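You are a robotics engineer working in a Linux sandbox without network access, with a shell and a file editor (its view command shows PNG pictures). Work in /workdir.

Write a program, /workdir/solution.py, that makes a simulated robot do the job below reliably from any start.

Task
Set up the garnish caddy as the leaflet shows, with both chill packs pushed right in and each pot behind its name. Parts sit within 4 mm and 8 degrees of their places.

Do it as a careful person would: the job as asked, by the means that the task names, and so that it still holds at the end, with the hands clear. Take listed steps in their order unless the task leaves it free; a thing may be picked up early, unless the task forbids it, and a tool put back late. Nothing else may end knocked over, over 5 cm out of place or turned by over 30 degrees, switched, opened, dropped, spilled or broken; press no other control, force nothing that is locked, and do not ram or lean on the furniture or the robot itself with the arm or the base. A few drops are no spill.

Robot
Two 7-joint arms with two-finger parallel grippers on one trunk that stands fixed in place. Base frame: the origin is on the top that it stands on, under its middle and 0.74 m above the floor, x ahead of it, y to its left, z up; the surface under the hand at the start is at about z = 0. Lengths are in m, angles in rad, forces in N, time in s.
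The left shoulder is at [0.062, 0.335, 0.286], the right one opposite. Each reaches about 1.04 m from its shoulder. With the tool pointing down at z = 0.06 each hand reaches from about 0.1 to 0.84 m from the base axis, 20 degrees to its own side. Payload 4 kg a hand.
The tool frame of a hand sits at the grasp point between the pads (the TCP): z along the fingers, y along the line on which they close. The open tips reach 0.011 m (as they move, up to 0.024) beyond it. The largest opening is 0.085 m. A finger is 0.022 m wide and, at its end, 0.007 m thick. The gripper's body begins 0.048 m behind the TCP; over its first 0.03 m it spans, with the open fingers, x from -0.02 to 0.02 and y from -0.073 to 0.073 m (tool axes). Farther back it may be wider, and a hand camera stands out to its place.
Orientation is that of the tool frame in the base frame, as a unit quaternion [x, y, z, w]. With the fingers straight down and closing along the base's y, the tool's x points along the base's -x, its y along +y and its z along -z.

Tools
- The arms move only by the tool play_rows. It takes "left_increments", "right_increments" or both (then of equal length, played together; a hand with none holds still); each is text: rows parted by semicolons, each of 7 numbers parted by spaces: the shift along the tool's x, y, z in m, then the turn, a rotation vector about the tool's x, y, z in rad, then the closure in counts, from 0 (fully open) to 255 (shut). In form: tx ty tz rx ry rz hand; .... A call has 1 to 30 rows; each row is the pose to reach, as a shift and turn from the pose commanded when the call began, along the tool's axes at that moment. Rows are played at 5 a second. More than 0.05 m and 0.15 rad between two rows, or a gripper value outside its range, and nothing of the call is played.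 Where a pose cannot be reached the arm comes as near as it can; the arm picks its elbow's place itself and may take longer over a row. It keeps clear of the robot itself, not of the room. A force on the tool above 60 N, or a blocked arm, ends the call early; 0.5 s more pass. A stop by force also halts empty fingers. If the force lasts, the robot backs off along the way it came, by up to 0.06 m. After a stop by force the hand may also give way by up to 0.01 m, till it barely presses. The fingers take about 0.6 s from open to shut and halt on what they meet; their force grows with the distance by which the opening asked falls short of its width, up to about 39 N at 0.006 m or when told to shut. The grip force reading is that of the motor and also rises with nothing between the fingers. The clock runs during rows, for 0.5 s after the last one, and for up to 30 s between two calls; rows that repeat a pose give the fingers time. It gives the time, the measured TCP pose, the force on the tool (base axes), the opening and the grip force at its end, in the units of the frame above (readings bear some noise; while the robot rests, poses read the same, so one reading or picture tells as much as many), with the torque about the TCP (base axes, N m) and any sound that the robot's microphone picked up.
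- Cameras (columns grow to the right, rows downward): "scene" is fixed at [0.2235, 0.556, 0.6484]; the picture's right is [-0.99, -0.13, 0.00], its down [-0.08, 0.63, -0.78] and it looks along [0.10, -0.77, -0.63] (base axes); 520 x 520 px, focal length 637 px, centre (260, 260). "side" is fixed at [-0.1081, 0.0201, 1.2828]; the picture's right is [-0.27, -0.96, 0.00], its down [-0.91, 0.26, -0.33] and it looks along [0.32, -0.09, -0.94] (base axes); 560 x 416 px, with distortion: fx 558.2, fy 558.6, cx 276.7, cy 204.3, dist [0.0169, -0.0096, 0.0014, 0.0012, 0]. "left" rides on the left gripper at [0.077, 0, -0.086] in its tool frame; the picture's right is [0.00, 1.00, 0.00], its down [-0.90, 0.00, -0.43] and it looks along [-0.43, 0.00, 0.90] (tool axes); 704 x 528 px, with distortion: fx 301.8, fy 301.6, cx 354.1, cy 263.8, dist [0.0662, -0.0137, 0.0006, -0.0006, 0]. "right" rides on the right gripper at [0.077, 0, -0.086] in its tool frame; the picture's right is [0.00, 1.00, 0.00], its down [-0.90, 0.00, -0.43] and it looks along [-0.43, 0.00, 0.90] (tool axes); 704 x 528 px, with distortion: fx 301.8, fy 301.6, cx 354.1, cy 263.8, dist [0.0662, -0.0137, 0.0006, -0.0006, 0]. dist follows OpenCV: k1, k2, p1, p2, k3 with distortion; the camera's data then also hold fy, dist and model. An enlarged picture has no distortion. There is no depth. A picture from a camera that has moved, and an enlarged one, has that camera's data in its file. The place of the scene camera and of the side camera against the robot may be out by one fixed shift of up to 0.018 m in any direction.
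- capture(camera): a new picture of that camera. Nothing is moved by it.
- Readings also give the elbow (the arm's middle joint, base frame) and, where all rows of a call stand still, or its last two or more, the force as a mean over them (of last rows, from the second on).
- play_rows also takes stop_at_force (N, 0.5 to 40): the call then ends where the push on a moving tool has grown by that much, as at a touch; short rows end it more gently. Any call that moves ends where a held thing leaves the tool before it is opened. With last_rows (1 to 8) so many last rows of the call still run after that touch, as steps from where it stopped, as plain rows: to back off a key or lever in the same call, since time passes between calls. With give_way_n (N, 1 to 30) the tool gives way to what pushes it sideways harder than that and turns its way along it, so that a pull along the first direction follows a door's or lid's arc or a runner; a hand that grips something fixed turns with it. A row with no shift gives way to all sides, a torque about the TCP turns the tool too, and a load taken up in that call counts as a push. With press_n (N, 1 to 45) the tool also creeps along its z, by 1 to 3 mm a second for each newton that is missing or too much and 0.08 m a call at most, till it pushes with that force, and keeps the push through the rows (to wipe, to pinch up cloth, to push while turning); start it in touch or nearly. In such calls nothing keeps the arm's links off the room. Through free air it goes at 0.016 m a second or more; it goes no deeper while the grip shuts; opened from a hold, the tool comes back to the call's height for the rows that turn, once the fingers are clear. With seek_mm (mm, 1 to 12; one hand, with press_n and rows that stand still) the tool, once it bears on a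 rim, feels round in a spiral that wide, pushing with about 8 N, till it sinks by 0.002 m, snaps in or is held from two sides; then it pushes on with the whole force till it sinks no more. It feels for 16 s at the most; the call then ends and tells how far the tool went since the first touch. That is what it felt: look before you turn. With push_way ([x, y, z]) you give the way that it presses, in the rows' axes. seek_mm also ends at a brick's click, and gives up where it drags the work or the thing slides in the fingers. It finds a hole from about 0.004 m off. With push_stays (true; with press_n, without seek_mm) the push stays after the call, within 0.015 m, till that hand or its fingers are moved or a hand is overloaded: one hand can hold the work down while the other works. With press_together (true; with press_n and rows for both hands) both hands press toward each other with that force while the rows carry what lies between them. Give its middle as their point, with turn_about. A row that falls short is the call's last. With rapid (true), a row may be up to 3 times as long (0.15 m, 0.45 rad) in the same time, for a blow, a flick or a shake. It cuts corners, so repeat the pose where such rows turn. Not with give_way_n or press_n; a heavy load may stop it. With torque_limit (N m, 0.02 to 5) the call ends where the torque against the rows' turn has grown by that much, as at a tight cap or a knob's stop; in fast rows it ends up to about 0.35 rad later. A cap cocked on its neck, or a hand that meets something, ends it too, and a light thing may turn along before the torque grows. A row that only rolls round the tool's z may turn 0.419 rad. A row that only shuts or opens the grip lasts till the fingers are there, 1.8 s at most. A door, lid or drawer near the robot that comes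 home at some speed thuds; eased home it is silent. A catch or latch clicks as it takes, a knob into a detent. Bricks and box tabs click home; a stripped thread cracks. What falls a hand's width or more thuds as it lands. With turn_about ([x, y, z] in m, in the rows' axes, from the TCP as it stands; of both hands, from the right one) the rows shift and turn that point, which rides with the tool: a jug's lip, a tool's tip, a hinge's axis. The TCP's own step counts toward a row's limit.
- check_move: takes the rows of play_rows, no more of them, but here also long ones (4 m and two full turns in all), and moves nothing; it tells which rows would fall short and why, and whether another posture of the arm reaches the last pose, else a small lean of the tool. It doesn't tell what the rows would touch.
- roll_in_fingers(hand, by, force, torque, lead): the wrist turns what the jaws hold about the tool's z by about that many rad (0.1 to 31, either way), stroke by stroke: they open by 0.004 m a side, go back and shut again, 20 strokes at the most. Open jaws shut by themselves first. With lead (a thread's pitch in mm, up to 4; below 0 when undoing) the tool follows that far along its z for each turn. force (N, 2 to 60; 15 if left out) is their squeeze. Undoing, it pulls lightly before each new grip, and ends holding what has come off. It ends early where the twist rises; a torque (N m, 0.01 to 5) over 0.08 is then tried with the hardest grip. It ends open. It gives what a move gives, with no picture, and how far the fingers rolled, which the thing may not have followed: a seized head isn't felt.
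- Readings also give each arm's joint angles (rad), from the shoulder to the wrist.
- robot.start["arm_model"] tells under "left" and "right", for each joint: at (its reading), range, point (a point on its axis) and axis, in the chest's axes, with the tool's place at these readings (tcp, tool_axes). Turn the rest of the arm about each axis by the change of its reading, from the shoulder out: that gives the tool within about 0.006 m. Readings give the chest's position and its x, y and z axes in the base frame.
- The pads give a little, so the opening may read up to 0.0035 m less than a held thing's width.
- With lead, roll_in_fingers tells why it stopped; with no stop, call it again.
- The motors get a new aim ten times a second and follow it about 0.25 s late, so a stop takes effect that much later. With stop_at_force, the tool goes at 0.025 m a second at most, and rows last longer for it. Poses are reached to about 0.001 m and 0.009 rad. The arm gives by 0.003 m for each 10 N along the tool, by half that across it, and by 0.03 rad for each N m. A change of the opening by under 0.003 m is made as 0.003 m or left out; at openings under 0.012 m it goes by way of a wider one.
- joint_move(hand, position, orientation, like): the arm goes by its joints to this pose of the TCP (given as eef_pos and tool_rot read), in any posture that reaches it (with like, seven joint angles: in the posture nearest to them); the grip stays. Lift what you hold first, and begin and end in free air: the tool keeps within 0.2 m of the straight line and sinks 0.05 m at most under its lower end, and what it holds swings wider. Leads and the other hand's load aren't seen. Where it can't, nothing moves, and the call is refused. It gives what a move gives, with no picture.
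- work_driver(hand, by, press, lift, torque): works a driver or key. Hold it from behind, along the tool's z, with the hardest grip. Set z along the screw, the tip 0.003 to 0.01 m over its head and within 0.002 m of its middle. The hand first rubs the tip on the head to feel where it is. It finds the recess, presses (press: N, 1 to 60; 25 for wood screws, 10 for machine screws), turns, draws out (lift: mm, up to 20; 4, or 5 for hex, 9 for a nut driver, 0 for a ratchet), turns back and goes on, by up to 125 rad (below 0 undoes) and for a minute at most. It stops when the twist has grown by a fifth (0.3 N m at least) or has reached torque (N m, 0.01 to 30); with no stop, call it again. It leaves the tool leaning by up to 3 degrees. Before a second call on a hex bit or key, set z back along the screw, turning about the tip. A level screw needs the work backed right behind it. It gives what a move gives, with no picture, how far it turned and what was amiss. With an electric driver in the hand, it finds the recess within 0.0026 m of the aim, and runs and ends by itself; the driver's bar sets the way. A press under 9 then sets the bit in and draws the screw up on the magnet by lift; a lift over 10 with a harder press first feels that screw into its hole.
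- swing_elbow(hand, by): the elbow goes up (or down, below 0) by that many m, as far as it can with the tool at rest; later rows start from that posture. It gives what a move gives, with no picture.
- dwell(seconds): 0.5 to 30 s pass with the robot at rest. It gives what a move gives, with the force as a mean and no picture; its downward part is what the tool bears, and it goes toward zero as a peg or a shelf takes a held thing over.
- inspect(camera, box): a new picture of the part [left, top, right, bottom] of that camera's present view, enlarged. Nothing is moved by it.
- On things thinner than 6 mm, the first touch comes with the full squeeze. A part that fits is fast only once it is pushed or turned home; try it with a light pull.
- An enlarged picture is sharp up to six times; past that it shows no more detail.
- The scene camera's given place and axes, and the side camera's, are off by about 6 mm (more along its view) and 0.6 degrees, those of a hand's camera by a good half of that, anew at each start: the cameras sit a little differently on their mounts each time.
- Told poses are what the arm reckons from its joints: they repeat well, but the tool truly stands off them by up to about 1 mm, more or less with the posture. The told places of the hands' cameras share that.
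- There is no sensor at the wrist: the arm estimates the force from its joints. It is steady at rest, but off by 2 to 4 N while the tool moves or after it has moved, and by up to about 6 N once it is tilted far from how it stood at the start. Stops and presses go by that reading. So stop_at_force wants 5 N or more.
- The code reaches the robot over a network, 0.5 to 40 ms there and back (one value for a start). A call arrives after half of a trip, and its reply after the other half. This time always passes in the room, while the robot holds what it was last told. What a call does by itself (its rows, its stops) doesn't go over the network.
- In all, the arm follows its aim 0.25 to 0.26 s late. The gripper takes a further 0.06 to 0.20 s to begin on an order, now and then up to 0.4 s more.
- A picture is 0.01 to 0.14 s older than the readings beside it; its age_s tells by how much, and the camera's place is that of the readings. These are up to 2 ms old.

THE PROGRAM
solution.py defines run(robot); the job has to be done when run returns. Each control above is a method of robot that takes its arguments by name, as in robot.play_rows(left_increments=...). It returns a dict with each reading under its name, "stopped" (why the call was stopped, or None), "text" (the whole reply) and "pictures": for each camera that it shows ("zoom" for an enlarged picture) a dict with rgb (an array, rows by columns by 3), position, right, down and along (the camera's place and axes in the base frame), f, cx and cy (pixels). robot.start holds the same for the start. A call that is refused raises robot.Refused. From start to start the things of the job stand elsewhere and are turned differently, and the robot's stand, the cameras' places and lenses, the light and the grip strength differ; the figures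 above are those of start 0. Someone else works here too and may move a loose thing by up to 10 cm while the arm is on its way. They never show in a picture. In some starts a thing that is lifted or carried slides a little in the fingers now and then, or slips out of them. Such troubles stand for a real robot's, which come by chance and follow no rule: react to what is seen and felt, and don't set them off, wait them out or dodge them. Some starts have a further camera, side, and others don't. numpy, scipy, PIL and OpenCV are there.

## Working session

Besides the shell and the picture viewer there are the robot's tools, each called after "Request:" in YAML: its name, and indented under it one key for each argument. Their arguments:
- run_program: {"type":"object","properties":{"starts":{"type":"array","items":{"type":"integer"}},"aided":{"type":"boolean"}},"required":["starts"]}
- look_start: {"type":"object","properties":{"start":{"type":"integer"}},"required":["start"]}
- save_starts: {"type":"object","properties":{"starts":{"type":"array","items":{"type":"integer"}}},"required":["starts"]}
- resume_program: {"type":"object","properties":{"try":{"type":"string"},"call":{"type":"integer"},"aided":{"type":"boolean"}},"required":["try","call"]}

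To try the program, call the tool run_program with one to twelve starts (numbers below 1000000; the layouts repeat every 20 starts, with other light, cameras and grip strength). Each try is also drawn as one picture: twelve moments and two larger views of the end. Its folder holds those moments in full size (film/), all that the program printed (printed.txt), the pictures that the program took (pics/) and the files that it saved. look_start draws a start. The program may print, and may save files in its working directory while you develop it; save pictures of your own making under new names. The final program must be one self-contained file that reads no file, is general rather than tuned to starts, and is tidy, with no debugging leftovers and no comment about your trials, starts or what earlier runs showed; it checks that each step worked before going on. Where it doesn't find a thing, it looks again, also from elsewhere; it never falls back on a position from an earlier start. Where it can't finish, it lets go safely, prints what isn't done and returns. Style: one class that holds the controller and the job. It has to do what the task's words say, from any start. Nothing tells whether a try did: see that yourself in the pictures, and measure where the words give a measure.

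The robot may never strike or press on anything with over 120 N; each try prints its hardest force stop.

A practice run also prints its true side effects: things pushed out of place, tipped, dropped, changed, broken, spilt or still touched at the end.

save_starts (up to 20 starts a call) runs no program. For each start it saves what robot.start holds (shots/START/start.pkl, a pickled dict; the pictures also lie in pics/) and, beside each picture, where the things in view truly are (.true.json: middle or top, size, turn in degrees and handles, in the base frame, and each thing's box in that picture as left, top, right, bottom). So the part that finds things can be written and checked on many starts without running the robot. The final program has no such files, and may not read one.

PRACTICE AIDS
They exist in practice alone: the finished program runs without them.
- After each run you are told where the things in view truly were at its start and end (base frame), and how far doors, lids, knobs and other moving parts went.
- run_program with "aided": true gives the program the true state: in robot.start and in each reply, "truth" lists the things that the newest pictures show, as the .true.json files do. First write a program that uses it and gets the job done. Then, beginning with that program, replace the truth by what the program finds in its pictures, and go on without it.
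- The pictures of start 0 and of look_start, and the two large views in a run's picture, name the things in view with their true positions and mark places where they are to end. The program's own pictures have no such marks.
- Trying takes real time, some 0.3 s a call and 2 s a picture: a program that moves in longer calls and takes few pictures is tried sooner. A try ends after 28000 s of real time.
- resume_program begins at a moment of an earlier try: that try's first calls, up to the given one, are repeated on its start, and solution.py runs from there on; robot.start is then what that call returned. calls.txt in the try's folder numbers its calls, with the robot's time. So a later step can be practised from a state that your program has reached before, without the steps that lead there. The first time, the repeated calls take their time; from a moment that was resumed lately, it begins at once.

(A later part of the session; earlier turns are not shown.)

```bash
cd /workdir; cut -c1-210 runs/012_start0/log.txt
```

```text
[1 3s] swing_to right [-0.086, 0.311, -0.021, 1.346, 0.005, 1.487, 1.635]
[2 6s] swing_to left [-0.094, 0.079, 0.002, 1.702, -0.002, 1.36, 1.665]
[2 6s] > calibrate left
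[4 10s]  find_board [ 355.77 -109.27   12.    -90.16    0.      0.  ] [360.82 -98.99  10.88 -90.01   0.21   0.12]
[5 14s]  swing_to left [0.97, 0.513, -0.037, 1.257, 0.021, 1.375, 2.135]
[15 32s]  swing_to left [0.981, 0.593, 0.037, 1.368, -0.019, 1.185, -2.512]
[17 33s]  mount [ 4.23  0.82 -0.36 -0.2   0.03  0.14] caddy [360.62 -95.17  12.   -90.05   0.     0.  ] misfit [0.4  0.21 0.26 0.45 0.52]
[17 33s] > survey left
[19 38s]    ELBOW left [0.497, 0.735, -1.136, 1.187, 0.653, 1.585, 1.646] [0.3079, 0.2048, 0.6019]
[20 43s]    upd block [451.38 124.56  11.99  89.89] was None
[20 43s]    upd cherry pot [335.96 144.76  11.99   9.75] was None
[20 43s]    upd olive pot [257.44  42.34  11.98  34.29] was None
[20 43s]    upd lemon pot [243.31 145.54  11.99   4.97] was None
[20 43s]    upd onion pot [330.86  67.04  12.02  82.26] was None
[20 43s]    upd chill pack [ 274.94 -333.3    12.    -94.17] was None
[20 43s]    upd chill pack [ 393.48 -334.73   11.96  -86.78] was None
[20 43s]    upd pick cup [ 250.13 -161.95   12.01   10.06] was None
[20 43s]    upd hood [467.07 -85.94  12.03  91.93] was None
[20 43s]    upd divider LOST was [486.38 124.49  16.99 179.89]
[21 50s]  swing_to left [0.764, 0.382, -0.054, 1.703, 0.021, 1.061, 2.325]
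[28 64s]    upd divider [486.43 124.42  17.01 179.69] was [486.5  124.68  17.01 179.84]
[28 64s] > fill left chill pack
[28 64s]  > set_aside left pick cup
[28 64s]   > pick left pick cup
[29 68s]    swing_to left [1.192, 0.597, -0.01, 1.363, 0.003, 1.185, -0.677]
[40 79s]   < pick left grip [   0.09   -0.14   51.65  -45.     -0.14 -179.78] seen [   0.27   -0.11   50.52  -45.01   -1.05 -178.93] 0.72 true-est [-0.5  0.1  0.1] tilt 0 w 29.9
[40 79s]   > put_down left
[44 82s]    check_grip [   0.09   -0.14   51.65  -45.     -0.14 -179.78] still sup 0.74/1.00 free [   0.32   -0.04   50.3   -45.01   -1.16 -178.9 ] 0.75 true-est [-0.3 -0.4 -0.1] tilt 0
[49 89s]  > pick left chill pack
[50 93s]   > calibrate right
[53 99s]    swing_to right [0.717, 0.361, -0.049, 1.765, 0.016, 1.021, 2.368]
[57 105s]      ELBOW right [1.494, 0.497, 1.189, 1.927, -0.531, 1.075, -1.658] [0.085, -0.1251, 0.6529]
[59 109s]      ELBOW right [1.511, 0.476, 1.208, 1.904, -0.503, 1.108, -1.682] [0.0809, -0.1328, 0.6571]
[60 115s]    swing_to right [0.541, 0.229, -0.007, 1.955, 0.003, 0.958, -0.555]
[64 120s]    mount [-0.24  1.26 -4.5  -0.03  0.03 -0.09] caddy [360.03 -94.88  12.   -89.86   0.     0.  ] misfit [0.3  0.08 0.3  0.16 0.41]
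[75 134s]  < pick right grip [ 33.58  -0.18  26.13  89.85  -0.23 179.9 ] seen [  33.6    -0.19   26.31   89.82   -0.22 -179.19] 0.89 true-est [ 0.1  0.2 -0.7] tilt 0 w 23.9
[75 134s]  > put_down right
[79 139s]   check_grip [ 33.58  -0.18  26.13  89.85  -0.23 179.9 ] still sup 0.91/1.00 free [  33.77   -0.15   26.22   89.83   -0.2  -179.05] 0.91 true-est [ 0.3  0.8 -0.7] tilt 0
[84 148s]  > pick right chill pack
[95 161s]  < pick right grip [ 34.88  -0.    25.91  90.09  -0.23 179.89] seen [  34.91   -0.     26.11   90.09   -0.2  -179.08] 0.90 true-est [ 0.3 -0.1 -0.5] tilt 0 w 23.9
[99 163s]  check_grip [ 34.88  -0.    25.91  90.09  -0.23 179.89] still sup 0.91/1.00 free [  34.93   -0.01   26.11   90.07   -0.16 -179.11] 0.91 true-est [ 0.8 -0.3 -1. ] tilt 0
[99 163s]  check_caddy [359.64 -94.47  12.02 -89.77] sup 0.95/0.16
[109 179s]  sits_in chill pack True [-0.92  0.55 -0.67 -0.13  0.02  0.41] sup 1.00/0.20
[109 179s] > fill right chill pack
[109 179s]  > set_aside right olive pot
[109 179s]   > pick right olive pot
[120 192s]   < pick right grip [   0.14   -0.25   53.63    0.01    0.21 -179.71] seen [   0.12   -0.23   53.72    0.02    0.32 -179.74] 0.68 true-est [ 0.7 -0.2 -0.2] tilt 0 w 48.1
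[120 192s]   > put_down right
[124 196s]    check_grip [   0.14   -0.25   53.63    0.01    0.21 -179.71] still sup 0.75/1.00 free [   0.07   -0.26   53.8     0.02    0.21 -179.72] 0.75 true-est [ 0.7 -0.3  0.1] tilt 0
[129 203s]  > pick right chill pack
[141 223s]  < pick left grip [ 34.34  -0.19  25.45  89.97  -0.11 179.89] seen [  34.46   -0.2    25.48   89.95   -0.05 -179.51] 0.88 true-est [-0.  -0.3 -0.2] tilt 0 w 23.9
[141 223s]  > put_down left
[145 229s]   check_grip [ 34.34  -0.19  25.45  89.97  -0.11 179.89] still sup 0.89/1.00 free [  34.54   -0.2    25.46   89.96   -0.04 -179.28] 0.90 true-est [-0.  -0.4  0.1] tilt 0
[150 238s]  > pick left chill pack
[161 250s]  < pick left grip [ 34.18  -0.02  25.31  90.12   0.23 179.89] seen [  34.31   -0.03   25.34   90.14    0.26 -179.37] 0.86 true-est [-0.4 -0.6 -0.2] tilt 0 w 23.9
[165 253s]  check_grip [ 34.18  -0.02  25.31  90.12   0.23 179.89] still sup 0.88/1.00 free [  34.32   -0.04   25.35   90.16    0.25 -179.31] 0.88 true-est [-0.2 -0.6 -0.7] tilt 0
[165 253s]  check_caddy [360.48 -95.43  12.05 -90.19] sup 0.85/0.09
[175 269s]  sits_in chill pack True [ 0.22  0.39 -0.71  0.01 -0.06  0.44] sup 1.00/0.20
[175 269s] > fill left divider
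[175 269s]  > pick left divider
[186 283s]  < pick left grip [  0.22  -0.09  48.13 -90.02  -0.   179.67] seen [  1.    -0.11  47.62 -90.02  -0.   179.07] 0.94 true-est [ 0.3 -0.7 -0.1] tilt 0 w 2.9
[190 289s]  check_grip [  0.22  -0.09  48.13 -90.02  -0.   179.67] still sup 0.78/1.00 free [ -0.16  -0.13  48.33 -90.02  -0.01 179.88] 0.85 true-est [-0.1  0.2 -0.4] tilt 0
[190 289s]  check_caddy [360.56 -95.27  11.93 -90.2 ] sup 0.86/0.90
[199 301s]  sits_in divider True [  -0.15    0.54   -0.23 -179.96   -0.04   -1.09] sup 0.91/1.00
[199 301s] > fill left divider
[199 301s]  > pick left divider
[210 315s]  < pick left grip [ -0.53  -0.19  47.53 -90.01   0.16 180.  ] seen [  0.53  -0.18  46.91 -90.01   0.16 179.21] 0.94 true-est [ 0.1 -0.5 -0.1] tilt 0 w 2.9
[214 320s]  check_grip [  -1.32   -0.2    46.53  -90.01    0.16 -178.79] still sup 0.87/1.00 free [  -0.25   -0.18   45.93  -90.01    0.16 -179.58] 1.00 true-est [ 0.2 -0.1  0.8] tilt 0
[214 320s]  check_caddy [360.64 -95.28  11.91 -90.06] sup 0.82/0.85
[219 325s]    CALL stopped in row 16 (left hand): the force on the tool changed by as much as was asked; the  [] F [-0.3, 1.0, 1.3] at [0.3606, -0.0954, 0.0882]
[219 329s]  feel touch, short [0.4, 0.1, -3.2]
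[223 332s]  sits_in divider True [ -0.03   0.88  -0.47 179.99  -0.04  -1.36] sup 0.97/1.00
[223 332s] > fill left divider
[223 332s]  > pick left divider
[234 347s]  < pick left grip [  -1.12    0.14   47.67  -90.02   -0.32 -179.52] seen [ -0.01   0.13  46.96 -90.02  -0.32 179.71] 1.00 true-est [ 0.4 -0.9 -0.1] tilt 0 w 2.9
[238 353s]  check_grip [  -2.57    0.02   48.96  -90.05   -0.33 -178.75] still sup 0.87/1.00 free [  -1.45    0.01   48.26  -90.05   -0.33 -179.53] 0.98 true-est [ 0.7 -0.8 -1.3] tilt 0
[238 353s]  check_caddy [360.7  -95.35  12.08 -90.14] sup 0.83/0.77
[243 357s]    CALL stopped in row 9 (left hand): the force on the tool changed by as much as was asked; the c [] F [0.8, 1.5, 2.2] at [0.3627, -0.0422, 0.1092]
[243 360s]  feel touch, short [-0.4, 0.2, -21.6]
[246 361s]  check_grip [  -2.57    0.02   48.96  -90.05   -0.33 -178.75] still sup 0.98/1.00 free [  -1.4     0.01   48.12  -90.05   -0.33 -179.52] 0.98 true-est [ 0.6 -0.5 -1.4] tilt 1
[246 361s]  check_caddy [360.59 -95.11  12.22 -90.19] sup 0.86/0.76
[248 363s]    CALL stopped in row 9 (left hand): the force on the tool changed by as much as was asked; the c [] F [1.3, 1.7, 1.6] at [0.3621, -0.0422, 0.1091]
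[248 365s]  feel touch, short [0.2, 0.4, -21.4]
[251 367s]  check_grip [  -2.57    0.02   48.96  -90.05   -0.33 -178.75] still sup 0.98/1.00 free [  -1.4     0.02   48.15  -90.04   -0.33 -179.52] 0.98 true-est [ 0.7  0.2 -0.8] tilt 1
[251 367s]  check_caddy [360.68 -95.18  12.32 -90.17] sup 0.85/0.78
[256 372s]    CALL stopped in row 9 (left hand): the force on the tool changed by as much as was asked; the c [] F [0.8, 1.1, 1.2] at [0.3631, -0.0424, 0.1089]
[256 374s]  feel touch, short [-0.3, -0.1, -21.1]
[259 376s]  check_grip [  -2.57    0.02   48.96  -90.05   -0.33 -178.75] still sup 0.96/1.00 free [  -1.41   -0.07   48.11  -90.06   -0.33 -179.5 ] 0.98 true-est [ 1.5 -0.3 -1.8] tilt 1
[259 376s]  check_caddy [360.73 -95.08  12.15 -90.18] sup 0.87/0.77
[268 387s]  sits_in divider True [  -0.8     1.08   -0.46 -179.93    0.1    -1.22] sup 0.95/1.00
[268 387s] > fill left cherry pot
[272 395s]  read_names [np.float64(-80.4), np.float64(-26.8), np.float64(26.8), np.float64(80.4)]
[272 395s]  > pick left cherry pot
[274 405s]   swing_to left [0.532, 0.188, -0.065, 2.012, 0.016, 0.941, 0.775]
[285 415s]  < pick left grip [ -0.58  -0.33  53.09 -89.89   0.14 179.83] seen [ -0.73  -0.34  53.31 -89.81   0.12 179.86] 0.89 true-est [ 0.4  0.5 -0.6] tilt 0 w 48.1
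[289 420s]  check_grip [ -0.58  -0.33  53.09 -89.89   0.14 179.83] still sup 1.00/1.00 free [ -0.68  -0.34  53.21 -89.74   0.15 179.92] 1.00 true-est [ 0.4  0.6 -0.3] tilt 0
[289 420s]  check_caddy [360.97 -95.18  12.03 -90.07] sup 0.93/0.31
[298 433s]  sits_in cherry pot True [ 0.97  0.05 -0.13 89.75  0.06 -0.45] sup 0.97/0.59
[298 433s] > fill left olive pot
[298 433s]  > pick left olive pot
[309 447s]  < pick left grip [  -0.29   -0.31   53.26    0.13   -0.24 -179.92] seen [  -0.4    -0.3    53.41    0.21   -0.34 -179.96] 0.95 true-est [ 0.3  1.2 -0.4] tilt 0 w 48.1
[313 452s]  check_grip [  -0.29   -0.31   53.26    0.13   -0.24 -179.92] still sup 0.98/1.00 free [  -0.31   -0.29   53.37    0.28   -0.22 -179.97] 0.98 true-est [ 0.3  0.8 -0.6] tilt 0
[313 452s]  check_caddy [360.91 -95.12  12.04 -90.15] sup 0.96/0.32
[322 465s]  sits_in olive pot True [ 0.42  0.09 -0.2   0.01 -0.41  0.18] sup 0.88/0.64
[322 465s] > fill left lemon pot
[322 465s]  > pick left lemon pot
[333 479s]  < pick left grip [  0.08  -0.39  53.15 -90.04   0.16 180.  ] seen [  -0.03   -0.4    53.3   -90.06    0.16 -179.89] 0.94 true-est [ 0.3  0.7 -0.4] tilt 0 w 48.1
[337 485s]  check_grip [  0.08  -0.39  53.15 -90.04   0.16 180.  ] still sup 0.99/1.00 free [   0.09   -0.38   53.18  -90.12    0.17 -179.95] 0.99 true-est [ 0.5  1.3 -0.5] tilt 0
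[337 485s]  check_caddy [361.35 -95.24  12.01 -90.25] sup 0.94/0.48
[343 495s]  sits_in lemon pot True [ 0.93 -0.02  0.05 90.14 -0.08 -0.44] sup 0.92/0.62
[343 495s] > fill left onion pot
[343 495s]  > pick left onion pot
[354 508s]  < pick left grip [  -0.22   -0.19   52.98  179.98   -0.09 -179.92] seen [  -0.27   -0.16   52.96  179.95    0.12 -179.86] 0.97 true-est [0.3 0.6 0. ] tilt 0 w 48.1
[358 513s]  check_grip [  -0.22   -0.19   52.98  179.98   -0.09 -179.92] still sup 0.96/1.00 free [  -0.19   -0.14   52.91  179.93    0.08 -179.83] 0.96 true-est [ 0.3  0.6 -0.4] tilt 0
[358 513s]  check_caddy [361.04 -94.74  11.99 -90.18] sup 0.91/0.40
[367 526s]  sits_in onion pot True [  -0.34    0.12    0.34 -179.81   -0.06    0.15] sup 0.85/0.78
[367 526s] > fill left pick cup
[367 526s]  > pick left pick cup
[378 543s]  < pick left grip [ -0.43  -0.37  52.22 135.    -0.19 179.82] seen [ -0.55  -0.32  51.15 135.     0.76 178.82] 0.66 true-est [ 0.4 -0.5  0.2] tilt 0 w 29.6
[382 548s]  check_grip [ -0.43  -0.37  52.22 135.    -0.19 179.82] still sup 0.65/1.00 free [ -0.58  -0.3   51.2  134.99   0.75 178.84] 0.64 true-est [ 0.1 -0.3  0.8] tilt 0
[382 548s]  check_caddy [360.89 -95.05  11.96 -90.11] sup 0.88/0.30
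[391 560s]  sits_in pick cup False [ 0.12  1.25  3.19 30.14 -2.05  0.07] sup 0.78/0.77
[391 560s]  !!  fill RuntimeError('the pick cup is not seen in its place')
[391 560s] > free_hand left
[392 563s] > survey left
[394 578s]  swing_to left [1.016, 0.501, -0.017, 1.21, 0.01, 1.433, 2.112]
[396 579s] > fill left pick cup
[396 579s]  > pick left pick cup
[409 602s]  < pick left grip [  0.54  -0.45  52.15 135.    -0.28 179.61] seen [ -0.9   -0.43  51.54 134.98   1.28 178.07] 0.58 true-est [-0.7 -0.5  0.2] tilt 0 w 29.6
[413 605s]  check_grip [  0.54  -0.45  52.15 135.    -0.28 179.61] still sup 0.58/1.00 free [  0.19  -0.41  51.19 134.99   0.61 178.77] 0.62 true-est [-0.2 -0.5  0.5] tilt 0
[413 605s]  check_caddy [360.99 -94.75  11.98 -90.1 ] sup 0.95/0.27
[422 617s]  sits_in pick cup False [ 0.93  2.12  3.43 29.72 -2.43  0.53] sup 0.78/0.78
[422 617s]  !!  fill RuntimeError('the pick cup is not seen in its place')
[422 617s] > free_hand left
[423 620s] > survey left
[425 635s]  swing_to left [1.014, 0.501, -0.017, 1.21, 0.009, 1.431, 2.117]
[427 636s] > fill left pick cup
[427 636s]  > pick left pick cup
[440 658s]  < pick left grip [  0.27  -0.09  52.22 135.     0.02 180.  ] seen [ -0.9   -0.12  51.49 134.98   1.44 178.6 ] 0.59 true-est [-0.1  0.   0.3] tilt 0 w 29.6
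[444 661s]  check_grip [  0.27  -0.09  52.22 135.     0.02 180.  ] still sup 0.63/1.00 free [ -0.13  -0.09  51.19 134.99   1.01 179.07] 0.63 true-est [-0.5 -0.   0.7] tilt 0
[444 661s]  check_caddy [360.98 -94.86  12.   -90.  ] sup 0.98/0.26
[453 673s]  sits_in pick cup False [ 0.53  2.04  3.13 29.68 -2.11  0.45] sup 0.77/0.78
[453 673s]  !!  fill RuntimeError('the pick cup is not seen in its place')
[453 673s] > free_hand left
[454 676s] > survey left
[456 690s]  swing_to left [1.009, 0.504, -0.03, 1.204, 0.017, 1.435, 2.103]
[458 691s] > fill left pick cup
[458 691s]  > pick left pick cup
[471 715s]  < pick left grip [  0.26  -0.1   51.81 135.     0.02 180.  ] seen [ -1.22  -0.13  51.28 134.98   1.58 178.44] 0.58 true-est [-0.3 -0.5  0.3] tilt 0 w 29.6
[475 718s]  check_grip [  0.26  -0.1   51.81 135.     0.02 180.  ] still sup 0.60/1.00 free [ -0.17  -0.11  50.9  134.99   0.97 179.08] 0.65 true-est [-0.   0.1  0.9] tilt 0
[475 718s]  check_caddy [360.83 -95.28  11.96 -89.96] sup 0.87/0.32
[480 724s]    CALL stopped in row 5 (left hand): the force on the tool changed by as much as was asked; the c [] F [-0.4, 2.3, 0.6] at [0.3614, -0.2355, 0.0864]
[480 725s]  feel touch, short [-0.4, -0.1, -18.1]
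[483 728s]  check_grip [  0.26  -0.1   51.81 135.     0.02 180.  ] still sup 0.60/1.00 free [ -0.17  -0.11  50.89 134.99   0.96 179.08] 0.65 true-est [-0.3  0.   0.2] tilt 0
[483 728s]  check_caddy [360.78 -95.    11.99 -89.95] sup 0.96/0.26
[492 740s]  sits_in pick cup False [ 0.44  1.44  3.22 30.21 -1.85  0.07] sup 0.78/0.77
[492 740s]  !!  fill RuntimeError('the pick cup is not seen in its place')
[492 740s] > free_hand left
[493 743s] > survey left
[495 757s]  swing_to left [1.004, 0.504, -0.04, 1.204, 0.023, 1.436, 2.101]
[497 759s] > fill left pick cup
[497 759s]  > pick left pick cup
[510 781s]  < pick left grip [   0.08    0.12   51.89  135.     -0.17 -179.45] seen [ -0.81   0.14  51.17 134.99   1.06 179.31] 0.59 true-est [-0.7 -0.1  0.3] tilt 1 w 29.6
[514 784s]  check_grip [   0.08    0.12   51.89  135.     -0.17 -179.45] still sup 0.65/1.00 free [ -0.1   -0.03  50.93 134.99   0.5  179.66] 0.69 true-est [-0.1  0.2  0.4] tilt 1
[514 784s]  check_caddy [360.75 -95.11  12.   -90.01] sup 0.97/0.26
[523 796s]  sits_in pick cup False [ 0.27  0.23  3.03 30.14 -1.53 -0.76] sup 0.78/0.77
[523 796s]  !!  fill RuntimeError('the pick cup is not seen in its place')
[523 796s] > free_hand left
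[524 799s] > survey left
[526 814s]  swing_to left [1.016, 0.504, -0.012, 1.203, 0.003, 1.438, 2.119]
[528 815s] > fill left pick cup
[528 815s]  > pick left pick cup
[539 830s]  < pick left grip [  0.26  -0.04  52.57 -30.    -0.07 179.86] seen [  -0.16   -0.05   51.43  -30.01   -1.29 -179.43] 0.64 true-est [-0.7  0.6  0.3] tilt 0 w 29.9
[543 838s]  check_grip [  0.26  -0.04  52.57 -30.    -0.07 179.86] still sup 0.66/1.00 free [  -0.13   -0.04   51.52  -30.01   -1.19 -179.49] 0.66 true-est [-0.5  0.1  0. ] tilt 0
[543 838s]  check_caddy [360.72 -95.27  11.98 -89.91] sup 0.96/0.30
[552 850s]  sits_in pick cup False [   0.6     0.18    2.85 -164.96    1.48    0.36] sup 0.76/0.77
[552 850s]  !!  fill RuntimeError('the pick cup is not seen in its place')
[552 850s] > free_hand left
[553 853s] > survey left
[555 867s]  swing_to left [1.014, 0.497, -0.016, 1.213, 0.005, 1.428, 2.112]
[557 868s] > fill left pick cup
[557 868s]  > pick left pick cup
[570 892s]  < pick left grip [   0.06   -0.16   51.81  -30.      0.09 -179.96] seen [   0.38   -0.17   50.71  -30.     -0.47 -179.64] 0.61 true-est [-0.4 -0.9  0.3] tilt 0 w 29.9
[574 895s]  check_grip [   0.06   -0.16   51.81  -30.      0.09 -179.96] still sup 0.67/1.00 free [   0.05   -0.18   50.89  -30.     -0.66 -179.55] 0.66 true-est [-0.5 -0.  -0. ] tilt 0
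[574 895s]  check_caddy [360.78 -95.28  11.99 -89.85] sup 0.97/0.26
[583 907s]  sits_in pick cup False [  -0.39    1.82    3.05 -165.28    2.12   -1.04] sup 0.75/0.78
[583 907s]  !!  fill RuntimeError('the pick cup is not seen in its place')
[583 907s] > free_hand left
[586 923s] swing_to left [-0.058, 0.08, 0.038, 1.7, -0.003, 1.361, 1.663]
[587 924s] END real 1624 cpu 112
```

```bash
cd /workdir; cut -c1-210 runs/012_start2/log.txt
```

```text
[1 3s] swing_to right [-0.087, 0.312, -0.024, 1.344, 0.007, 1.489, 1.635]
[2 7s] swing_to left [-0.11, 0.082, -0.017, 1.696, 0.0, 1.363, 1.665]
[2 7s] > calibrate left
[4 11s]  find_board [305.51 -54.06  12.   -89.68   0.     0.  ] [309.85 -45.81   4.51 -89.55  -0.19   0.01]
[5 15s]  swing_to left [1.025, 0.34, 0.007, 1.548, 0.0, 1.251, 2.117]
[15 33s]  swing_to left [0.993, 0.431, 0.021, 1.649, -0.014, 1.061, -2.548]
[17 34s]  mount [ 0.06  1.85 -7.73  0.4  -0.08 -0.15] caddy [309.74 -45.23  12.   -90.08   0.     0.  ] misfit [0.43 0.23 0.54 0.25 0.3 ]
[17 34s] > survey left
[19 39s]    ELBOW left [0.365, 0.578, -1.182, 1.454, 0.532, 1.464, 1.587] [0.273, 0.2591, 0.641]
[20 44s]    upd block [400.88 174.91  12.    89.61] was None
[20 44s]    upd cherry pot [286.09 195.62  11.99   9.69] was None
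[20 44s]    upd olive pot [172.47  94.29  11.99   3.84] was None
[20 44s]    upd lemon pot [195.32 177.58  11.98  50.43] was None
[20 44s]    upd onion pot [280.52 117.91  12.02  82.  ] was None
[20 44s]    upd chill pack [ 223.72 -282.35   11.98  -94.17] was None
[20 44s]    upd chill pack [ 343.73 -330.2    11.98    5.29] was None
[20 44s]    upd pick cup [ 200.25 -129.01   12.     10.06] was None
[20 44s]    upd hood [416.43 -35.64  12.04  91.79] was None
[20 44s]    upd divider LOST was [435.88 174.68  17.   179.61]
[21 53s]  swing_to left [0.756, 0.22, -0.056, 1.943, 0.019, 0.977, 2.313]
[23 54s]    upd divider [ 433.03  173.89   16.95 -179.49] was [435.36 174.72  16.95 179.97]
[23 54s] > fill left chill pack
[23 54s]  > set_aside left pick cup
[23 54s]   > pick left pick cup
[34 67s]   < pick left grip [  0.88  -0.09  51.41 150.     0.18 179.81] seen [  0.83  -0.11  50.57 149.99   1.3  179.13] 0.74 true-est [ 0.   0.5 -0. ] tilt 0 w 29.7
[34 67s]   > put_down left
[38 70s]    check_grip [  0.88  -0.09  51.41 150.     0.18 179.81] still sup 0.76/1.00 free [  0.72  -0.07  50.62 150.     1.4  179.1 ] 0.76 true-est [ 0.  -0.2 -0.3] tilt 0
[43 77s]  > pick left chill pack
[45 80s]     ELBOW left [0.969, 1.164, -1.307, 0.948, 1.091, 1.611, -1.799] [0.286, 0.019, 0.4578]
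[47 88s]     ELBOW left [0.951, 1.234, -1.244, 1.04, 1.115, 1.478, -1.84] [0.2971, 0.0142, 0.431]
[48 91s]     ELBOW left [0.941, 1.311, -1.206, 1.091, 1.166, 1.384, -1.873] [0.3058, 0.0078, 0.4003]
[49 94s]     ELBOW left [0.944, 1.311, -1.206, 1.087, 1.166, 1.384, -1.871] [0.3048, 0.008, 0.4001]
[50 95s]     ELBOW left [0.944, 1.311, -1.206, 1.087, 1.166, 1.384, -1.871] [0.3048, 0.008, 0.4001]
[51 96s]     ELBOW left [0.944, 1.309, -1.204, 1.093, 1.164, 1.382, -1.883] [0.3048, 0.008, 0.4001]
[53 97s]     ELBOW left [0.944, 1.309, -1.204, 1.094, 1.166, 1.381, -1.885] [0.305, 0.008, 0.401]
[55 98s]  < pick left grip [ 35.79   0.32  26.06  90.5   -0.11 179.88] seen [  35.81    0.31   26.21   90.56   -0.07 -179.3 ] 0.90 true-est [ 0.5 -0.3 -0.4] tilt 0 w 24.1
[55 98s]  > put_down left
[56 98s]     ELBOW left [0.956, 1.204, -1.246, 1.018, 1.089, 1.504, -1.833] [0.293, 0.0159, 0.4419]
[57 100s]     ELBOW left [0.564, 1.035, -1.36, 1.756, 1.068, 1.297, -2.194] [0.3691, 0.147, 0.506]
[59 103s]   check_grip [ 35.79   0.32  26.06  90.5   -0.11 179.88] still sup 0.92/1.00 free [  35.87    0.31   26.22   90.56   -0.06 -179.17] 0.92 true-est [ 1.2 -0.2 -0.1] tilt 0
[60 103s]     ELBOW left [0.567, 1.033, -1.358, 1.752, 1.065, 1.295, -2.201] [0.3682, 0.146, 0.5059]
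[61 104s]     ELBOW left [0.595, 1.147, -1.251, 1.817, 1.21, 1.183, -2.281] [0.381, 0.124, 0.4649]
[62 107s]     ELBOW left [0.6, 1.152, -1.243, 1.813, 1.216, 1.176, -2.285] [0.3811, 0.1218, 0.4619]
[63 108s]     ELBOW left [0.6, 1.152, -1.243, 1.815, 1.216, 1.176, -2.285] [0.3811, 0.1218, 0.4619]
[64 110s]     ELBOW left [0.548, 0.97, -1.422, 1.691, 0.984, 1.381, -2.147] [0.3591, 0.16, 0.5291]
[64 112s]  > pick left chill pack
[65 112s]     ELBOW left [0.539, 0.922, -1.47, 1.628, 0.929, 1.454, -2.105] [0.3498, 0.1689, 0.5448]
[66 118s]   swing_to left [1.264, 0.431, -0.01, 1.649, 0.003, 1.061, -1.276]
[77 131s]  < pick left grip [  34.57   -0.08   25.83   89.98   -0.34 -180.  ] seen [  34.57   -0.07   26.13   89.96   -0.35 -178.91] 0.88 true-est [ 1.  -0.2 -0.7] tilt 0 w 24.1
[81 133s]  check_grip [  34.57   -0.08   25.83   89.98   -0.34 -180.  ] still sup 0.89/1.00 free [  34.56   -0.06   26.17   89.96   -0.36 -178.84] 0.89 true-est [ 0.7 -0.1 -0.8] tilt 0
[81 133s]  check_caddy [309.68 -45.14  12.05 -90.1 ] sup 0.96/0.18
[91 149s]  sits_in chill pack True [ 0.35  0.5  -0.55  0.09 -0.    0.34] sup 1.00/0.20
[91 149s] > fill left chill pack
[91 149s]  > pick left chill pack
[92 154s]   > calibrate right
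[95 160s]    swing_to right [0.908, 0.363, -0.023, 1.759, 0.007, 1.018, 2.21]
[99 166s]      ELBOW right [1.7, 0.513, 1.223, 1.927, -0.545, 1.091, -1.819] [0.0421, -0.1191, 0.6489]
[101 171s]      ELBOW right [1.717, 0.492, 1.243, 1.906, -0.518, 1.121, -1.84] [0.04, -0.1259, 0.6539]
[102 176s]    swing_to right [0.742, 0.208, -0.01, 1.983, 0.003, 0.949, -0.752]
[106 181s]    mount [ 3.01  1.45  1.54 -0.15  0.2   0.43] caddy [309.8  -44.9   12.   -90.01   0.     0.  ] misfit [0.27 0.2  0.3  0.26 0.44]
[117 193s]  < pick right grip [ 34.95  -0.22  25.62  89.89  -0.01 179.84] seen [  35.14   -0.24   25.62   89.87    0.02 -179.13] 0.88 true-est [ 0.1 -0.3 -0.1] tilt 0 w 24.1
[117 193s]  > put_down right
[121 200s]   check_grip [ 34.95  -0.22  25.62  89.89  -0.01 179.84] still sup 0.92/1.00 free [  35.14   -0.19   25.6    89.84   -0.06 -179.06] 0.92 true-est [ 0.3 -0.2 -0.2] tilt 0
[126 209s]  > pick right chill pack
[137 222s]  < pick right grip [ 34.32  -0.07  26.3   90.07  -0.23 179.66] seen [  34.46   -0.05   26.35   90.09   -0.24 -179.5 ] 0.91 true-est [ 0.8 -0.  -0.4] tilt 0 w 24.1
[141 224s]  check_grip [ 34.32  -0.07  26.3   90.07  -0.23 179.66] still sup 0.91/1.00 free [  34.47   -0.06   26.34   90.08   -0.27 -179.49] 0.91 true-est [-0.1  0.4 -0.4] tilt 0
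[141 224s]  check_caddy [309.9  -53.71  12.   -90.13] sup 0.88/0.06
[145 227s]    CALL stopped in row 7 (right hand): the force on the tool changed by as much as was asked; the  [] F [-1.1, -0.1, 1.1] at [0.1989, 0.001, 0.0443]
[145 229s]  feel touch, short [12.1, 0.0, 0.2]
[148 230s]  check_grip [ 34.32  -0.07  26.3   90.07  -0.23 179.66] still sup 0.90/1.00 free [  34.48   -0.06   26.34   90.07   -0.25 -179.5 ] 0.90 true-est [ 0.7  0.2 -0.4] tilt 0
[148 230s]  check_caddy [310.16 -54.12  12.   -89.84] sup 0.84/0.08
[152 233s]    CALL stopped in row 7 (right hand): the force on the tool changed by as much as was asked; the  [] F [-1.2, 2.5, -0.5] at [0.1987, 0.0002, 0.0449]
[152 235s]  feel touch, short [12.3, -0.1, 0.4]
[155 236s]  check_grip [ 34.32  -0.07  26.3   90.07  -0.23 179.66] still sup 0.90/1.00 free [  34.47   -0.06   26.35   90.06   -0.25 -179.48] 0.90 true-est [ 0.8  0.2 -0.3] tilt 0
[155 236s]  check_caddy [310.45 -54.44  12.   -89.69] sup 0.87/0.08
[159 239s]    CALL stopped in row 7 (right hand): the force on the tool changed by as much as was asked; the  [] F [-0.9, 0.9, -0.4] at [0.1991, -0.0, 0.0442]
[159 241s]  feel touch, short [12.1, -0.5, -0.2]
[162 243s]  check_grip [ 34.32  -0.07  26.3   90.07  -0.23 179.66] still sup 0.90/1.00 free [  34.49   -0.06   26.34   90.06   -0.26 -179.52] 0.90 true-est [ 0.1  0.2 -0.7] tilt 0
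[162 243s]  check_caddy [310.63 -54.22  12.   -89.73] sup 0.82/0.08
[166 246s]    CALL stopped in row 6 (right hand): the force on the tool changed by as much as was asked; the  [] F [-1.4, 0.3, 0.9] at [0.1987, -0.0001, 0.0457]
[166 248s]  feel touch, short [12.7, -0.1, 0.2]
[166 248s]  !!  fill RuntimeError('the chill pack does not go in')
[166 248s] > free_hand right
[166 248s]  > put_away right
[166 248s]   > put_down right
[170 253s]    check_grip [ 34.32  -0.07  26.3   90.07  -0.23 179.66] still sup 0.92/1.00 free [  34.53   -0.06   26.32   90.05   -0.26 -179.65] 0.92 true-est [ 0.8  0.3 -0.4] tilt 0
[176 263s] > survey right
[179 270s]    upd caddy [309.94 -45.26  11.99 -89.93] was [310.63 -54.22  12.   -89.73]
[179 270s] > fill right chill pack
[179 270s]  > pick right chill pack
[191 293s]  < pick right grip [  34.35   -0.08   25.72   90.      0.23 -179.65] seen [  34.47   -0.09   25.78   89.99    0.28 -178.97] 0.90 true-est [ 0.1  0.2 -0.5] tilt 0 w 24.1
[191 293s]  > put_down right
[195 298s]   check_grip [  34.35   -0.08   25.72   90.      0.23 -179.65] still sup 0.91/1.00 free [  34.59   -0.08   25.72   89.99    0.22 -179.  ] 0.92 true-est [ 0.1  0.2 -0.5] tilt 0
[200 308s]  > pick right chill pack
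[211 320s]  < pick right grip [  34.95   -0.18   25.78   89.85    0.11 -179.65] seen [  35.08   -0.18   25.84   89.83    0.1  -178.85] 0.90 true-est [ 1.   0.7 -0.5] tilt 0 w 24.1
[215 323s]  check_grip [  34.95   -0.18   25.78   89.85    0.11 -179.65] still sup 0.91/1.00 free [  35.09   -0.16   25.82   89.83    0.05 -178.87] 0.91 true-est [ 0.7 -0.1 -0.5] tilt 0
[215 323s]  check_caddy [310.4  -44.69  11.99 -89.87] sup 0.77/0.08
[225 339s]  sits_in chill pack True [-0.37  0.58 -0.62  0.02 -0.04  0.38] sup 1.00/0.20
[225 339s] > fill right divider
[225 339s]  > pick right divider
[236 355s]  < pick right grip [ -0.47  -0.19  48.32 -90.01   0.16 180.  ] seen [  0.53  -0.14  47.66 -90.     0.16 179.29] 1.00 true-est [ 0.2  0.5 -0.1] tilt 0 w 2.8
[240 360s]  check_grip [  -1.91   -0.14   49.28  -90.      0.17 -179.13] still sup 0.67/1.00 free [  -0.89   -0.09   48.64  -89.99    0.17 -179.84] 0.85 true-est [ 1.8 -0.3 -0.8] tilt 0
[240 360s]  check_caddy [310.22 -44.95  11.75 -90.06] sup 0.88/0.87
[245 364s]    CALL stopped in row 7 (right hand): the force on the tool changed by as much as was asked; the  [] F [-0.9, 0.8, 3.0] at [0.3107, -0.0988, 0.1095]
[245 366s]  feel touch, short [0.6, 0.3, -21.9]
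[248 368s]  check_grip [  -1.91   -0.14   49.28  -90.      0.17 -179.13] still sup 0.93/1.00 free [  -0.87   -0.13   48.64  -89.99    0.17 -179.86] 0.93 true-est [ 1.8  0.1 -0.8] tilt 1
[248 368s]  check_caddy [310.08 -44.7   12.16 -90.04] sup 0.88/0.86
[257 379s]  sits_in divider True [  0.04   1.09  -0.53 180.    -0.04  -1.32] sup 0.95/1.00
[257 379s] > fill right divider
[257 379s]  > pick right divider
[268 392s]  < pick right grip [  0.07   0.07  47.83 -90.01  -0.16 179.67] seen [  1.35   0.07  47.02 -90.01  -0.16 178.72] 0.97 true-est [ 0.1  0.5 -0.1] tilt 0 w 2.8
[272 398s]  check_grip [  -1.76   -0.     49.08  -90.03   -0.17 -179.22] still sup 0.78/1.00 free [ -0.47  -0.    48.29 -90.02  -0.17 179.83] 0.98 true-est [ 1.6 -0.2 -1.7] tilt 0
[272 398s]  check_caddy [310.22 -44.92  11.97 -90.02] sup 0.83/0.85
[277 402s]    CALL stopped in row 8 (right hand): the force on the tool changed by as much as was asked; the  [] F [-0.8, 0.5, 2.5] at [0.3113, -0.045, 0.1094]
[277 404s]  feel touch, short [0.0, -0.1, -21.8]
[280 406s]  check_grip [  -1.76   -0.     49.08  -90.03   -0.17 -179.22] still sup 0.91/1.00 free [ -0.66  -0.01  48.85 -90.02  -0.17 179.71] 0.89 true-est [ 1.6  0.4 -1.6] tilt 1
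[280 406s]  check_caddy [310.04 -44.79  12.   -90.03] sup 0.83/0.86
[285 410s]    CALL stopped in row 8 (right hand): the force on the tool changed by as much as was asked; the  [] F [0.2, 0.9, 2.1] at [0.3113, -0.0455, 0.1095]
[285 412s]  feel touch, short [-0.2, 0.6, -21.9]
[288 414s]  check_grip [  -1.76   -0.     49.08  -90.03   -0.17 -179.22] still sup 0.89/1.00 free [ -0.66  -0.02  48.88 -90.03  -0.17 179.7 ] 0.89 true-est [ 2.1  0.4 -1.5] tilt 1
[288 414s]  check_caddy [310.12 -44.86  12.1  -90.  ] sup 0.84/0.85
[293 418s]    CALL stopped in row 7 (right hand): the force on the tool changed by as much as was asked; the  [] F [0.0, 1.6, 1.2] at [0.3109, -0.0454, 0.1093]
[293 420s]  feel touch, short [0.8, -0.3, -21.6]
[296 422s]  check_grip [  -1.76   -0.     49.08  -90.03   -0.17 -179.22] still sup 0.89/1.00 free [ -0.73  -0.01  48.95 -90.02  -0.17 179.73] 0.93 true-est [ 1.5  0.3 -1.1] tilt 2
[296 422s]  check_caddy [310.2  -44.71  12.06 -89.94] sup 0.84/0.85
[301 426s]    CALL stopped in row 8 (right hand): the force on the tool changed by as much as was asked; the  [] F [-0.6, 0.3, 3.9] at [0.3107, -0.0445, 0.1093]
[301 428s]  feel touch, short [0.1, 0.4, -21.6]
[302 430s]  !!  fill RuntimeError('the divider does not go in')
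[302 430s] > free_hand right
[302 430s]  > put_away right
[302 430s]   > put_down right
[306 434s]    check_grip [  -1.76   -0.     49.08  -90.03   -0.17 -179.22] still sup 0.98/1.00 free [ -0.78   0.39  48.68 -89.95  -0.14 179.86] 0.93 true-est [ 1.6  0.  -1.3] tilt 1
[308 435s]      CALL stopped in row 8 (right hand): the force on the tool changed by as much as was asked; the  [] F [-0.4, 0.0, 2.2] at [0.4356, 0.1745, 0.1093]
[308 437s]    feel touch, short [-0.9, -0.4, -39.2]
[308 437s]    !!  put_down RuntimeError('something is under the divider')
[308 437s]  > put_away right
[308 437s]   > put_down right
[312 439s]    check_grip [  -1.76   -0.     49.08  -90.03   -0.17 -179.22] still sup 0.98/1.00 free [ -0.75   0.27  48.67 -89.97  -0.14 179.84] 0.96 true-est [ 1.3  0.  -1.4] tilt 1
[314 440s]      CALL stopped in row 5 (right hand): the force on the tool changed by as much as was asked; the  [] F [-1.1, 0.7, 2.6] at [0.4353, 0.1742, 0.1095]
[314 441s]    feel touch, short [-0.6, -0.1, -39.4]
[314 441s]    !!  put_down RuntimeError('something is under the divider')
[314 441s]  > put_away right
[314 441s]   > put_down right
[318 443s]    check_grip [  -1.76   -0.     49.08  -90.03   -0.17 -179.22] still sup 0.98/1.00 free [ -0.71   0.26  48.61 -89.97  -0.15 179.83] 0.96 true-est [ 1.7  0.3 -1.5] tilt 1
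[320 444s]      CALL stopped in row 5 (right hand): the force on the tool changed by as much as was asked; the  [] F [-0.8, 0.4, 1.9] at [0.4353, 0.1747, 0.1096]
[320 446s]    feel touch, short [-0.6, -0.6, -39.5]
[320 446s]    !!  put_down RuntimeError('something is under the divider')
[321 446s]    CALL stopped in row 3 (right hand): the force on the tool changed by as much as was asked; the  [] F [0.5, -1.3, 4.8] at [0.4352, 0.1743, 0.1095]
[321 447s]  feel touch, short [0.1, 0.4, -71.5]
[323 450s] > survey right
[325 466s]  swing_to right [0.89, 0.119, -0.01, 1.749, -0.002, 1.276, 2.241]
[334 483s]    upd divider [435.98 176.46  17.01 179.84] was [435.3  175.63  60.5    0.19]
[334 483s] > fill right divider
[334 483s]  > pick right divider
[345 498s]  < pick right grip [  -0.06   -0.07   48.71  -90.01   -0.   -179.52] seen [  1.04  -0.07  47.98 -90.01  -0.   179.7 ] 0.97 true-est [ 0.2  0.1 -0.1] tilt 0 w 2.8
[349 504s]  check_grip [  -1.67   -0.11   50.23  -90.02   -0.   -178.73] still sup 0.78/1.00 free [  -0.55   -0.11   49.52  -90.02   -0.   -179.51] 0.96 true-est [ 1.4  0.1 -1.2] tilt 0
[349 504s]  check_caddy [310.24 -45.    12.01 -90.05] sup 0.84/0.85
[352 506s]    CALL stopped in row 8 (right hand): the force on the tool changed by as much as was asked; the  [] F [-0.4, 0.6, 0.4] at [0.3107, -0.0453, 0.1101]
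[352 508s]  feel touch, short [0.1, 0.2, -21.3]
[355 510s]  check_grip [  -1.67   -0.11   50.23  -90.02   -0.   -178.73] still sup 1.00/1.00 free [  -0.68   -0.06   49.7   -90.01   -0.   -179.47] 0.93 true-est [ 1.7  0.3 -1.4] tilt 1
[355 510s]  check_caddy [310.39 -44.95  11.98 -90.04] sup 0.86/0.86
[360 514s]    CALL stopped in row 8 (right hand): the force on the tool changed by as much as was asked; the  [] F [0.3, 0.1, 2.3] at [0.3105, -0.0447, 0.1103]
[360 516s]  feel touch, short [0.4, -0.4, -21.6]
[363 518s]  check_grip [  -1.67   -0.11   50.23  -90.02   -0.   -178.73] still sup 0.91/1.00 free [  -0.58   -0.04   49.62  -90.01   -0.   -179.54] 0.91 true-est [ 2.   0.2 -2.2] tilt 1
[363 518s]  check_caddy [310.12 -44.62  11.92 -90.05] sup 0.86/0.85
[368 522s]    CALL stopped in row 8 (right hand): the force on the tool changed by as much as was asked; the  [] F [-0.8, -1.1, 3.7] at [0.3121, -0.0455, 0.1103]
[368 524s]  feel touch, short [-0.9, 0.1, -21.6]
[371 526s]  check_grip [  -1.67   -0.11   50.23  -90.02   -0.   -178.73] still sup 0.98/1.00 free [  -0.53   -0.19   49.58  -90.03   -0.   -179.6 ] 0.98 true-est [ 1.9  0.1 -1.4] tilt 1
[371 526s]  check_caddy [310.29 -45.01  12.02 -90.09] sup 0.85/0.86
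[376 530s]    CALL stopped in row 16 (right hand): the force on the tool changed by as much as was asked; the [] F [-0.7, 0.6, 2.3] at [0.3095, -0.0442, 0.0891]
[376 534s]  feel touch, short [0.8, -0.2, -0.3]
[380 538s]  sits_in divider True [ -0.68   1.09  -0.47 179.97   0.08  -1.24] sup 1.00/1.00
[380 538s] > fill right divider
[380 538s]  > pick right divider
[382 543s]     upd divider LOST was [435.11 175.56  16.96 179.54]
[382 543s]   !!  pick RuntimeError('the divider is not where it was')
[382 543s] > free_hand right
[383 547s] > survey right
[386 555s]  swing_to right [1.045, 0.475, 0.031, 1.552, -0.017, 1.117, 2.138]
[395 572s]    upd divider [432.04 162.24  16.93 176.81] was [435.04 175.28  16.93 179.51]
[395 572s] > fill right divider
[395 572s]  > pick right divider
[396 578s]   swing_to right [0.929, 0.824, 0.019, 0.93, -0.016, 1.391, -2.541]
[398 579s]     upd divider LOST was [431.87 162.52  16.93 176.77]
[398 579s]   !!  pick RuntimeError('the divider is not where it was')
[398 579s] > free_hand right
[399 581s] > survey right
[401 587s]    ELBOW right [-0.113, 0.459, -1.463, 1.721, 0.464, 1.389, 1.726] [0.238, -0.3613, 0.6661]
[403 598s]  swing_to right [0.998, 0.476, -0.033, 1.553, 0.012, 1.114, 2.112]
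[412 615s]    upd divider [432.31 161.92  16.93 176.9 ] was [432.39 162.15  16.93 177.14]
[412 615s] > fill right divider
[412 615s]  > pick right divider
[413 621s]   swing_to right [0.934, 0.822, 0.026, 0.932, -0.017, 1.389, -2.538]
[415 622s]     upd divider LOST was [432.   162.02  16.86 176.61]
[415 622s]   !!  pick RuntimeError('the divider is not where it was')
[415 622s] > free_hand right
[416 624s] > survey right
[418 629s]    ELBOW right [-0.105, 0.468, -1.464, 1.714, 0.466, 1.401, 1.71] [0.2423, -0.3599, 0.6639]
[420 641s]  swing_to right [1.04, 0.475, 0.023, 1.552, -0.014, 1.117, 2.131]
[429 658s]    upd divider [432.51 162.6   16.92 176.84] was [432.67 162.14  16.92 176.66]
[429 658s] > fill right divider
[429 658s]  > pick right divider
[430 663s]   swing_to right [0.932, 0.822, 0.026, 0.934, -0.017, 1.386, -2.538]
[432 664s]     upd divider LOST was [431.9  162.54  16.89 176.73]
[432 664s]   !!  pick RuntimeError('the divider is not where it was')
[432 664s] > free_hand right
[433 666s] > survey right
[435 671s]    ELBOW right [-0.115, 0.461, -1.468, 1.723, 0.464, 1.389, 1.717] [0.2388, -0.362, 0.6659]
[437 683s]  swing_to right [1.056, 0.473, 0.042, 1.553, -0.017, 1.115, 2.136]
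[439 684s]    upd divider [429.18 175.93  16.94 177.61] was [432.02 163.26  16.94 177.07]
[439 684s] > fill right divider
[439 684s]  > pick right divider
[441 689s]     upd divider LOST was [429.24 175.35  16.92 177.26]
[441 689s]   !!  pick RuntimeError('the divider is not where it was')
[441 689s] > free_hand right
[442 691s] > survey right
[444 698s]  swing_to right [0.934, 0.12, 0.037, 1.747, -0.005, 1.279, 2.248]
[455 718s]    upd divider [432.45 162.37  16.93 176.85] was [429.48 175.33  16.93 177.29]
[455 718s] > fill right divider
[455 718s]  > pick right divider
[456 722s]   swing_to right [0.93, 0.824, 0.026, 0.932, -0.019, 1.388, -2.538]
[458 724s]     upd divider LOST was [431.82 162.73  16.92 176.83]
[458 724s]   !!  pick RuntimeError('the divider is not where it was')
[458 724s] > free_hand right
[459 726s] > survey right
[461 730s]    ELBOW right [-0.117, 0.457, -1.466, 1.721, 0.463, 1.389, 1.719] [0.2379, -0.3622, 0.6659]
[463 742s]  swing_to right [1.047, 0.476, 0.035, 1.55, -0.016, 1.119, 2.142]
[472 759s]    upd divider [432.28 162.28  16.92 176.76] was [432.13 162.22  16.92 176.84]
[472 759s] > fill right divider
[472 759s]  > pick right divider
[473 764s]   swing_to right [0.929, 0.822, 0.023, 0.934, -0.019, 1.388, -2.536]
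[475 765s]     upd divider LOST was [432.11 162.48  16.9  176.75]
[475 765s]   !!  pick RuntimeError('the divider is not where it was')
[475 765s] > free_hand right
[478 774s] END real 1373 cpu 110
```

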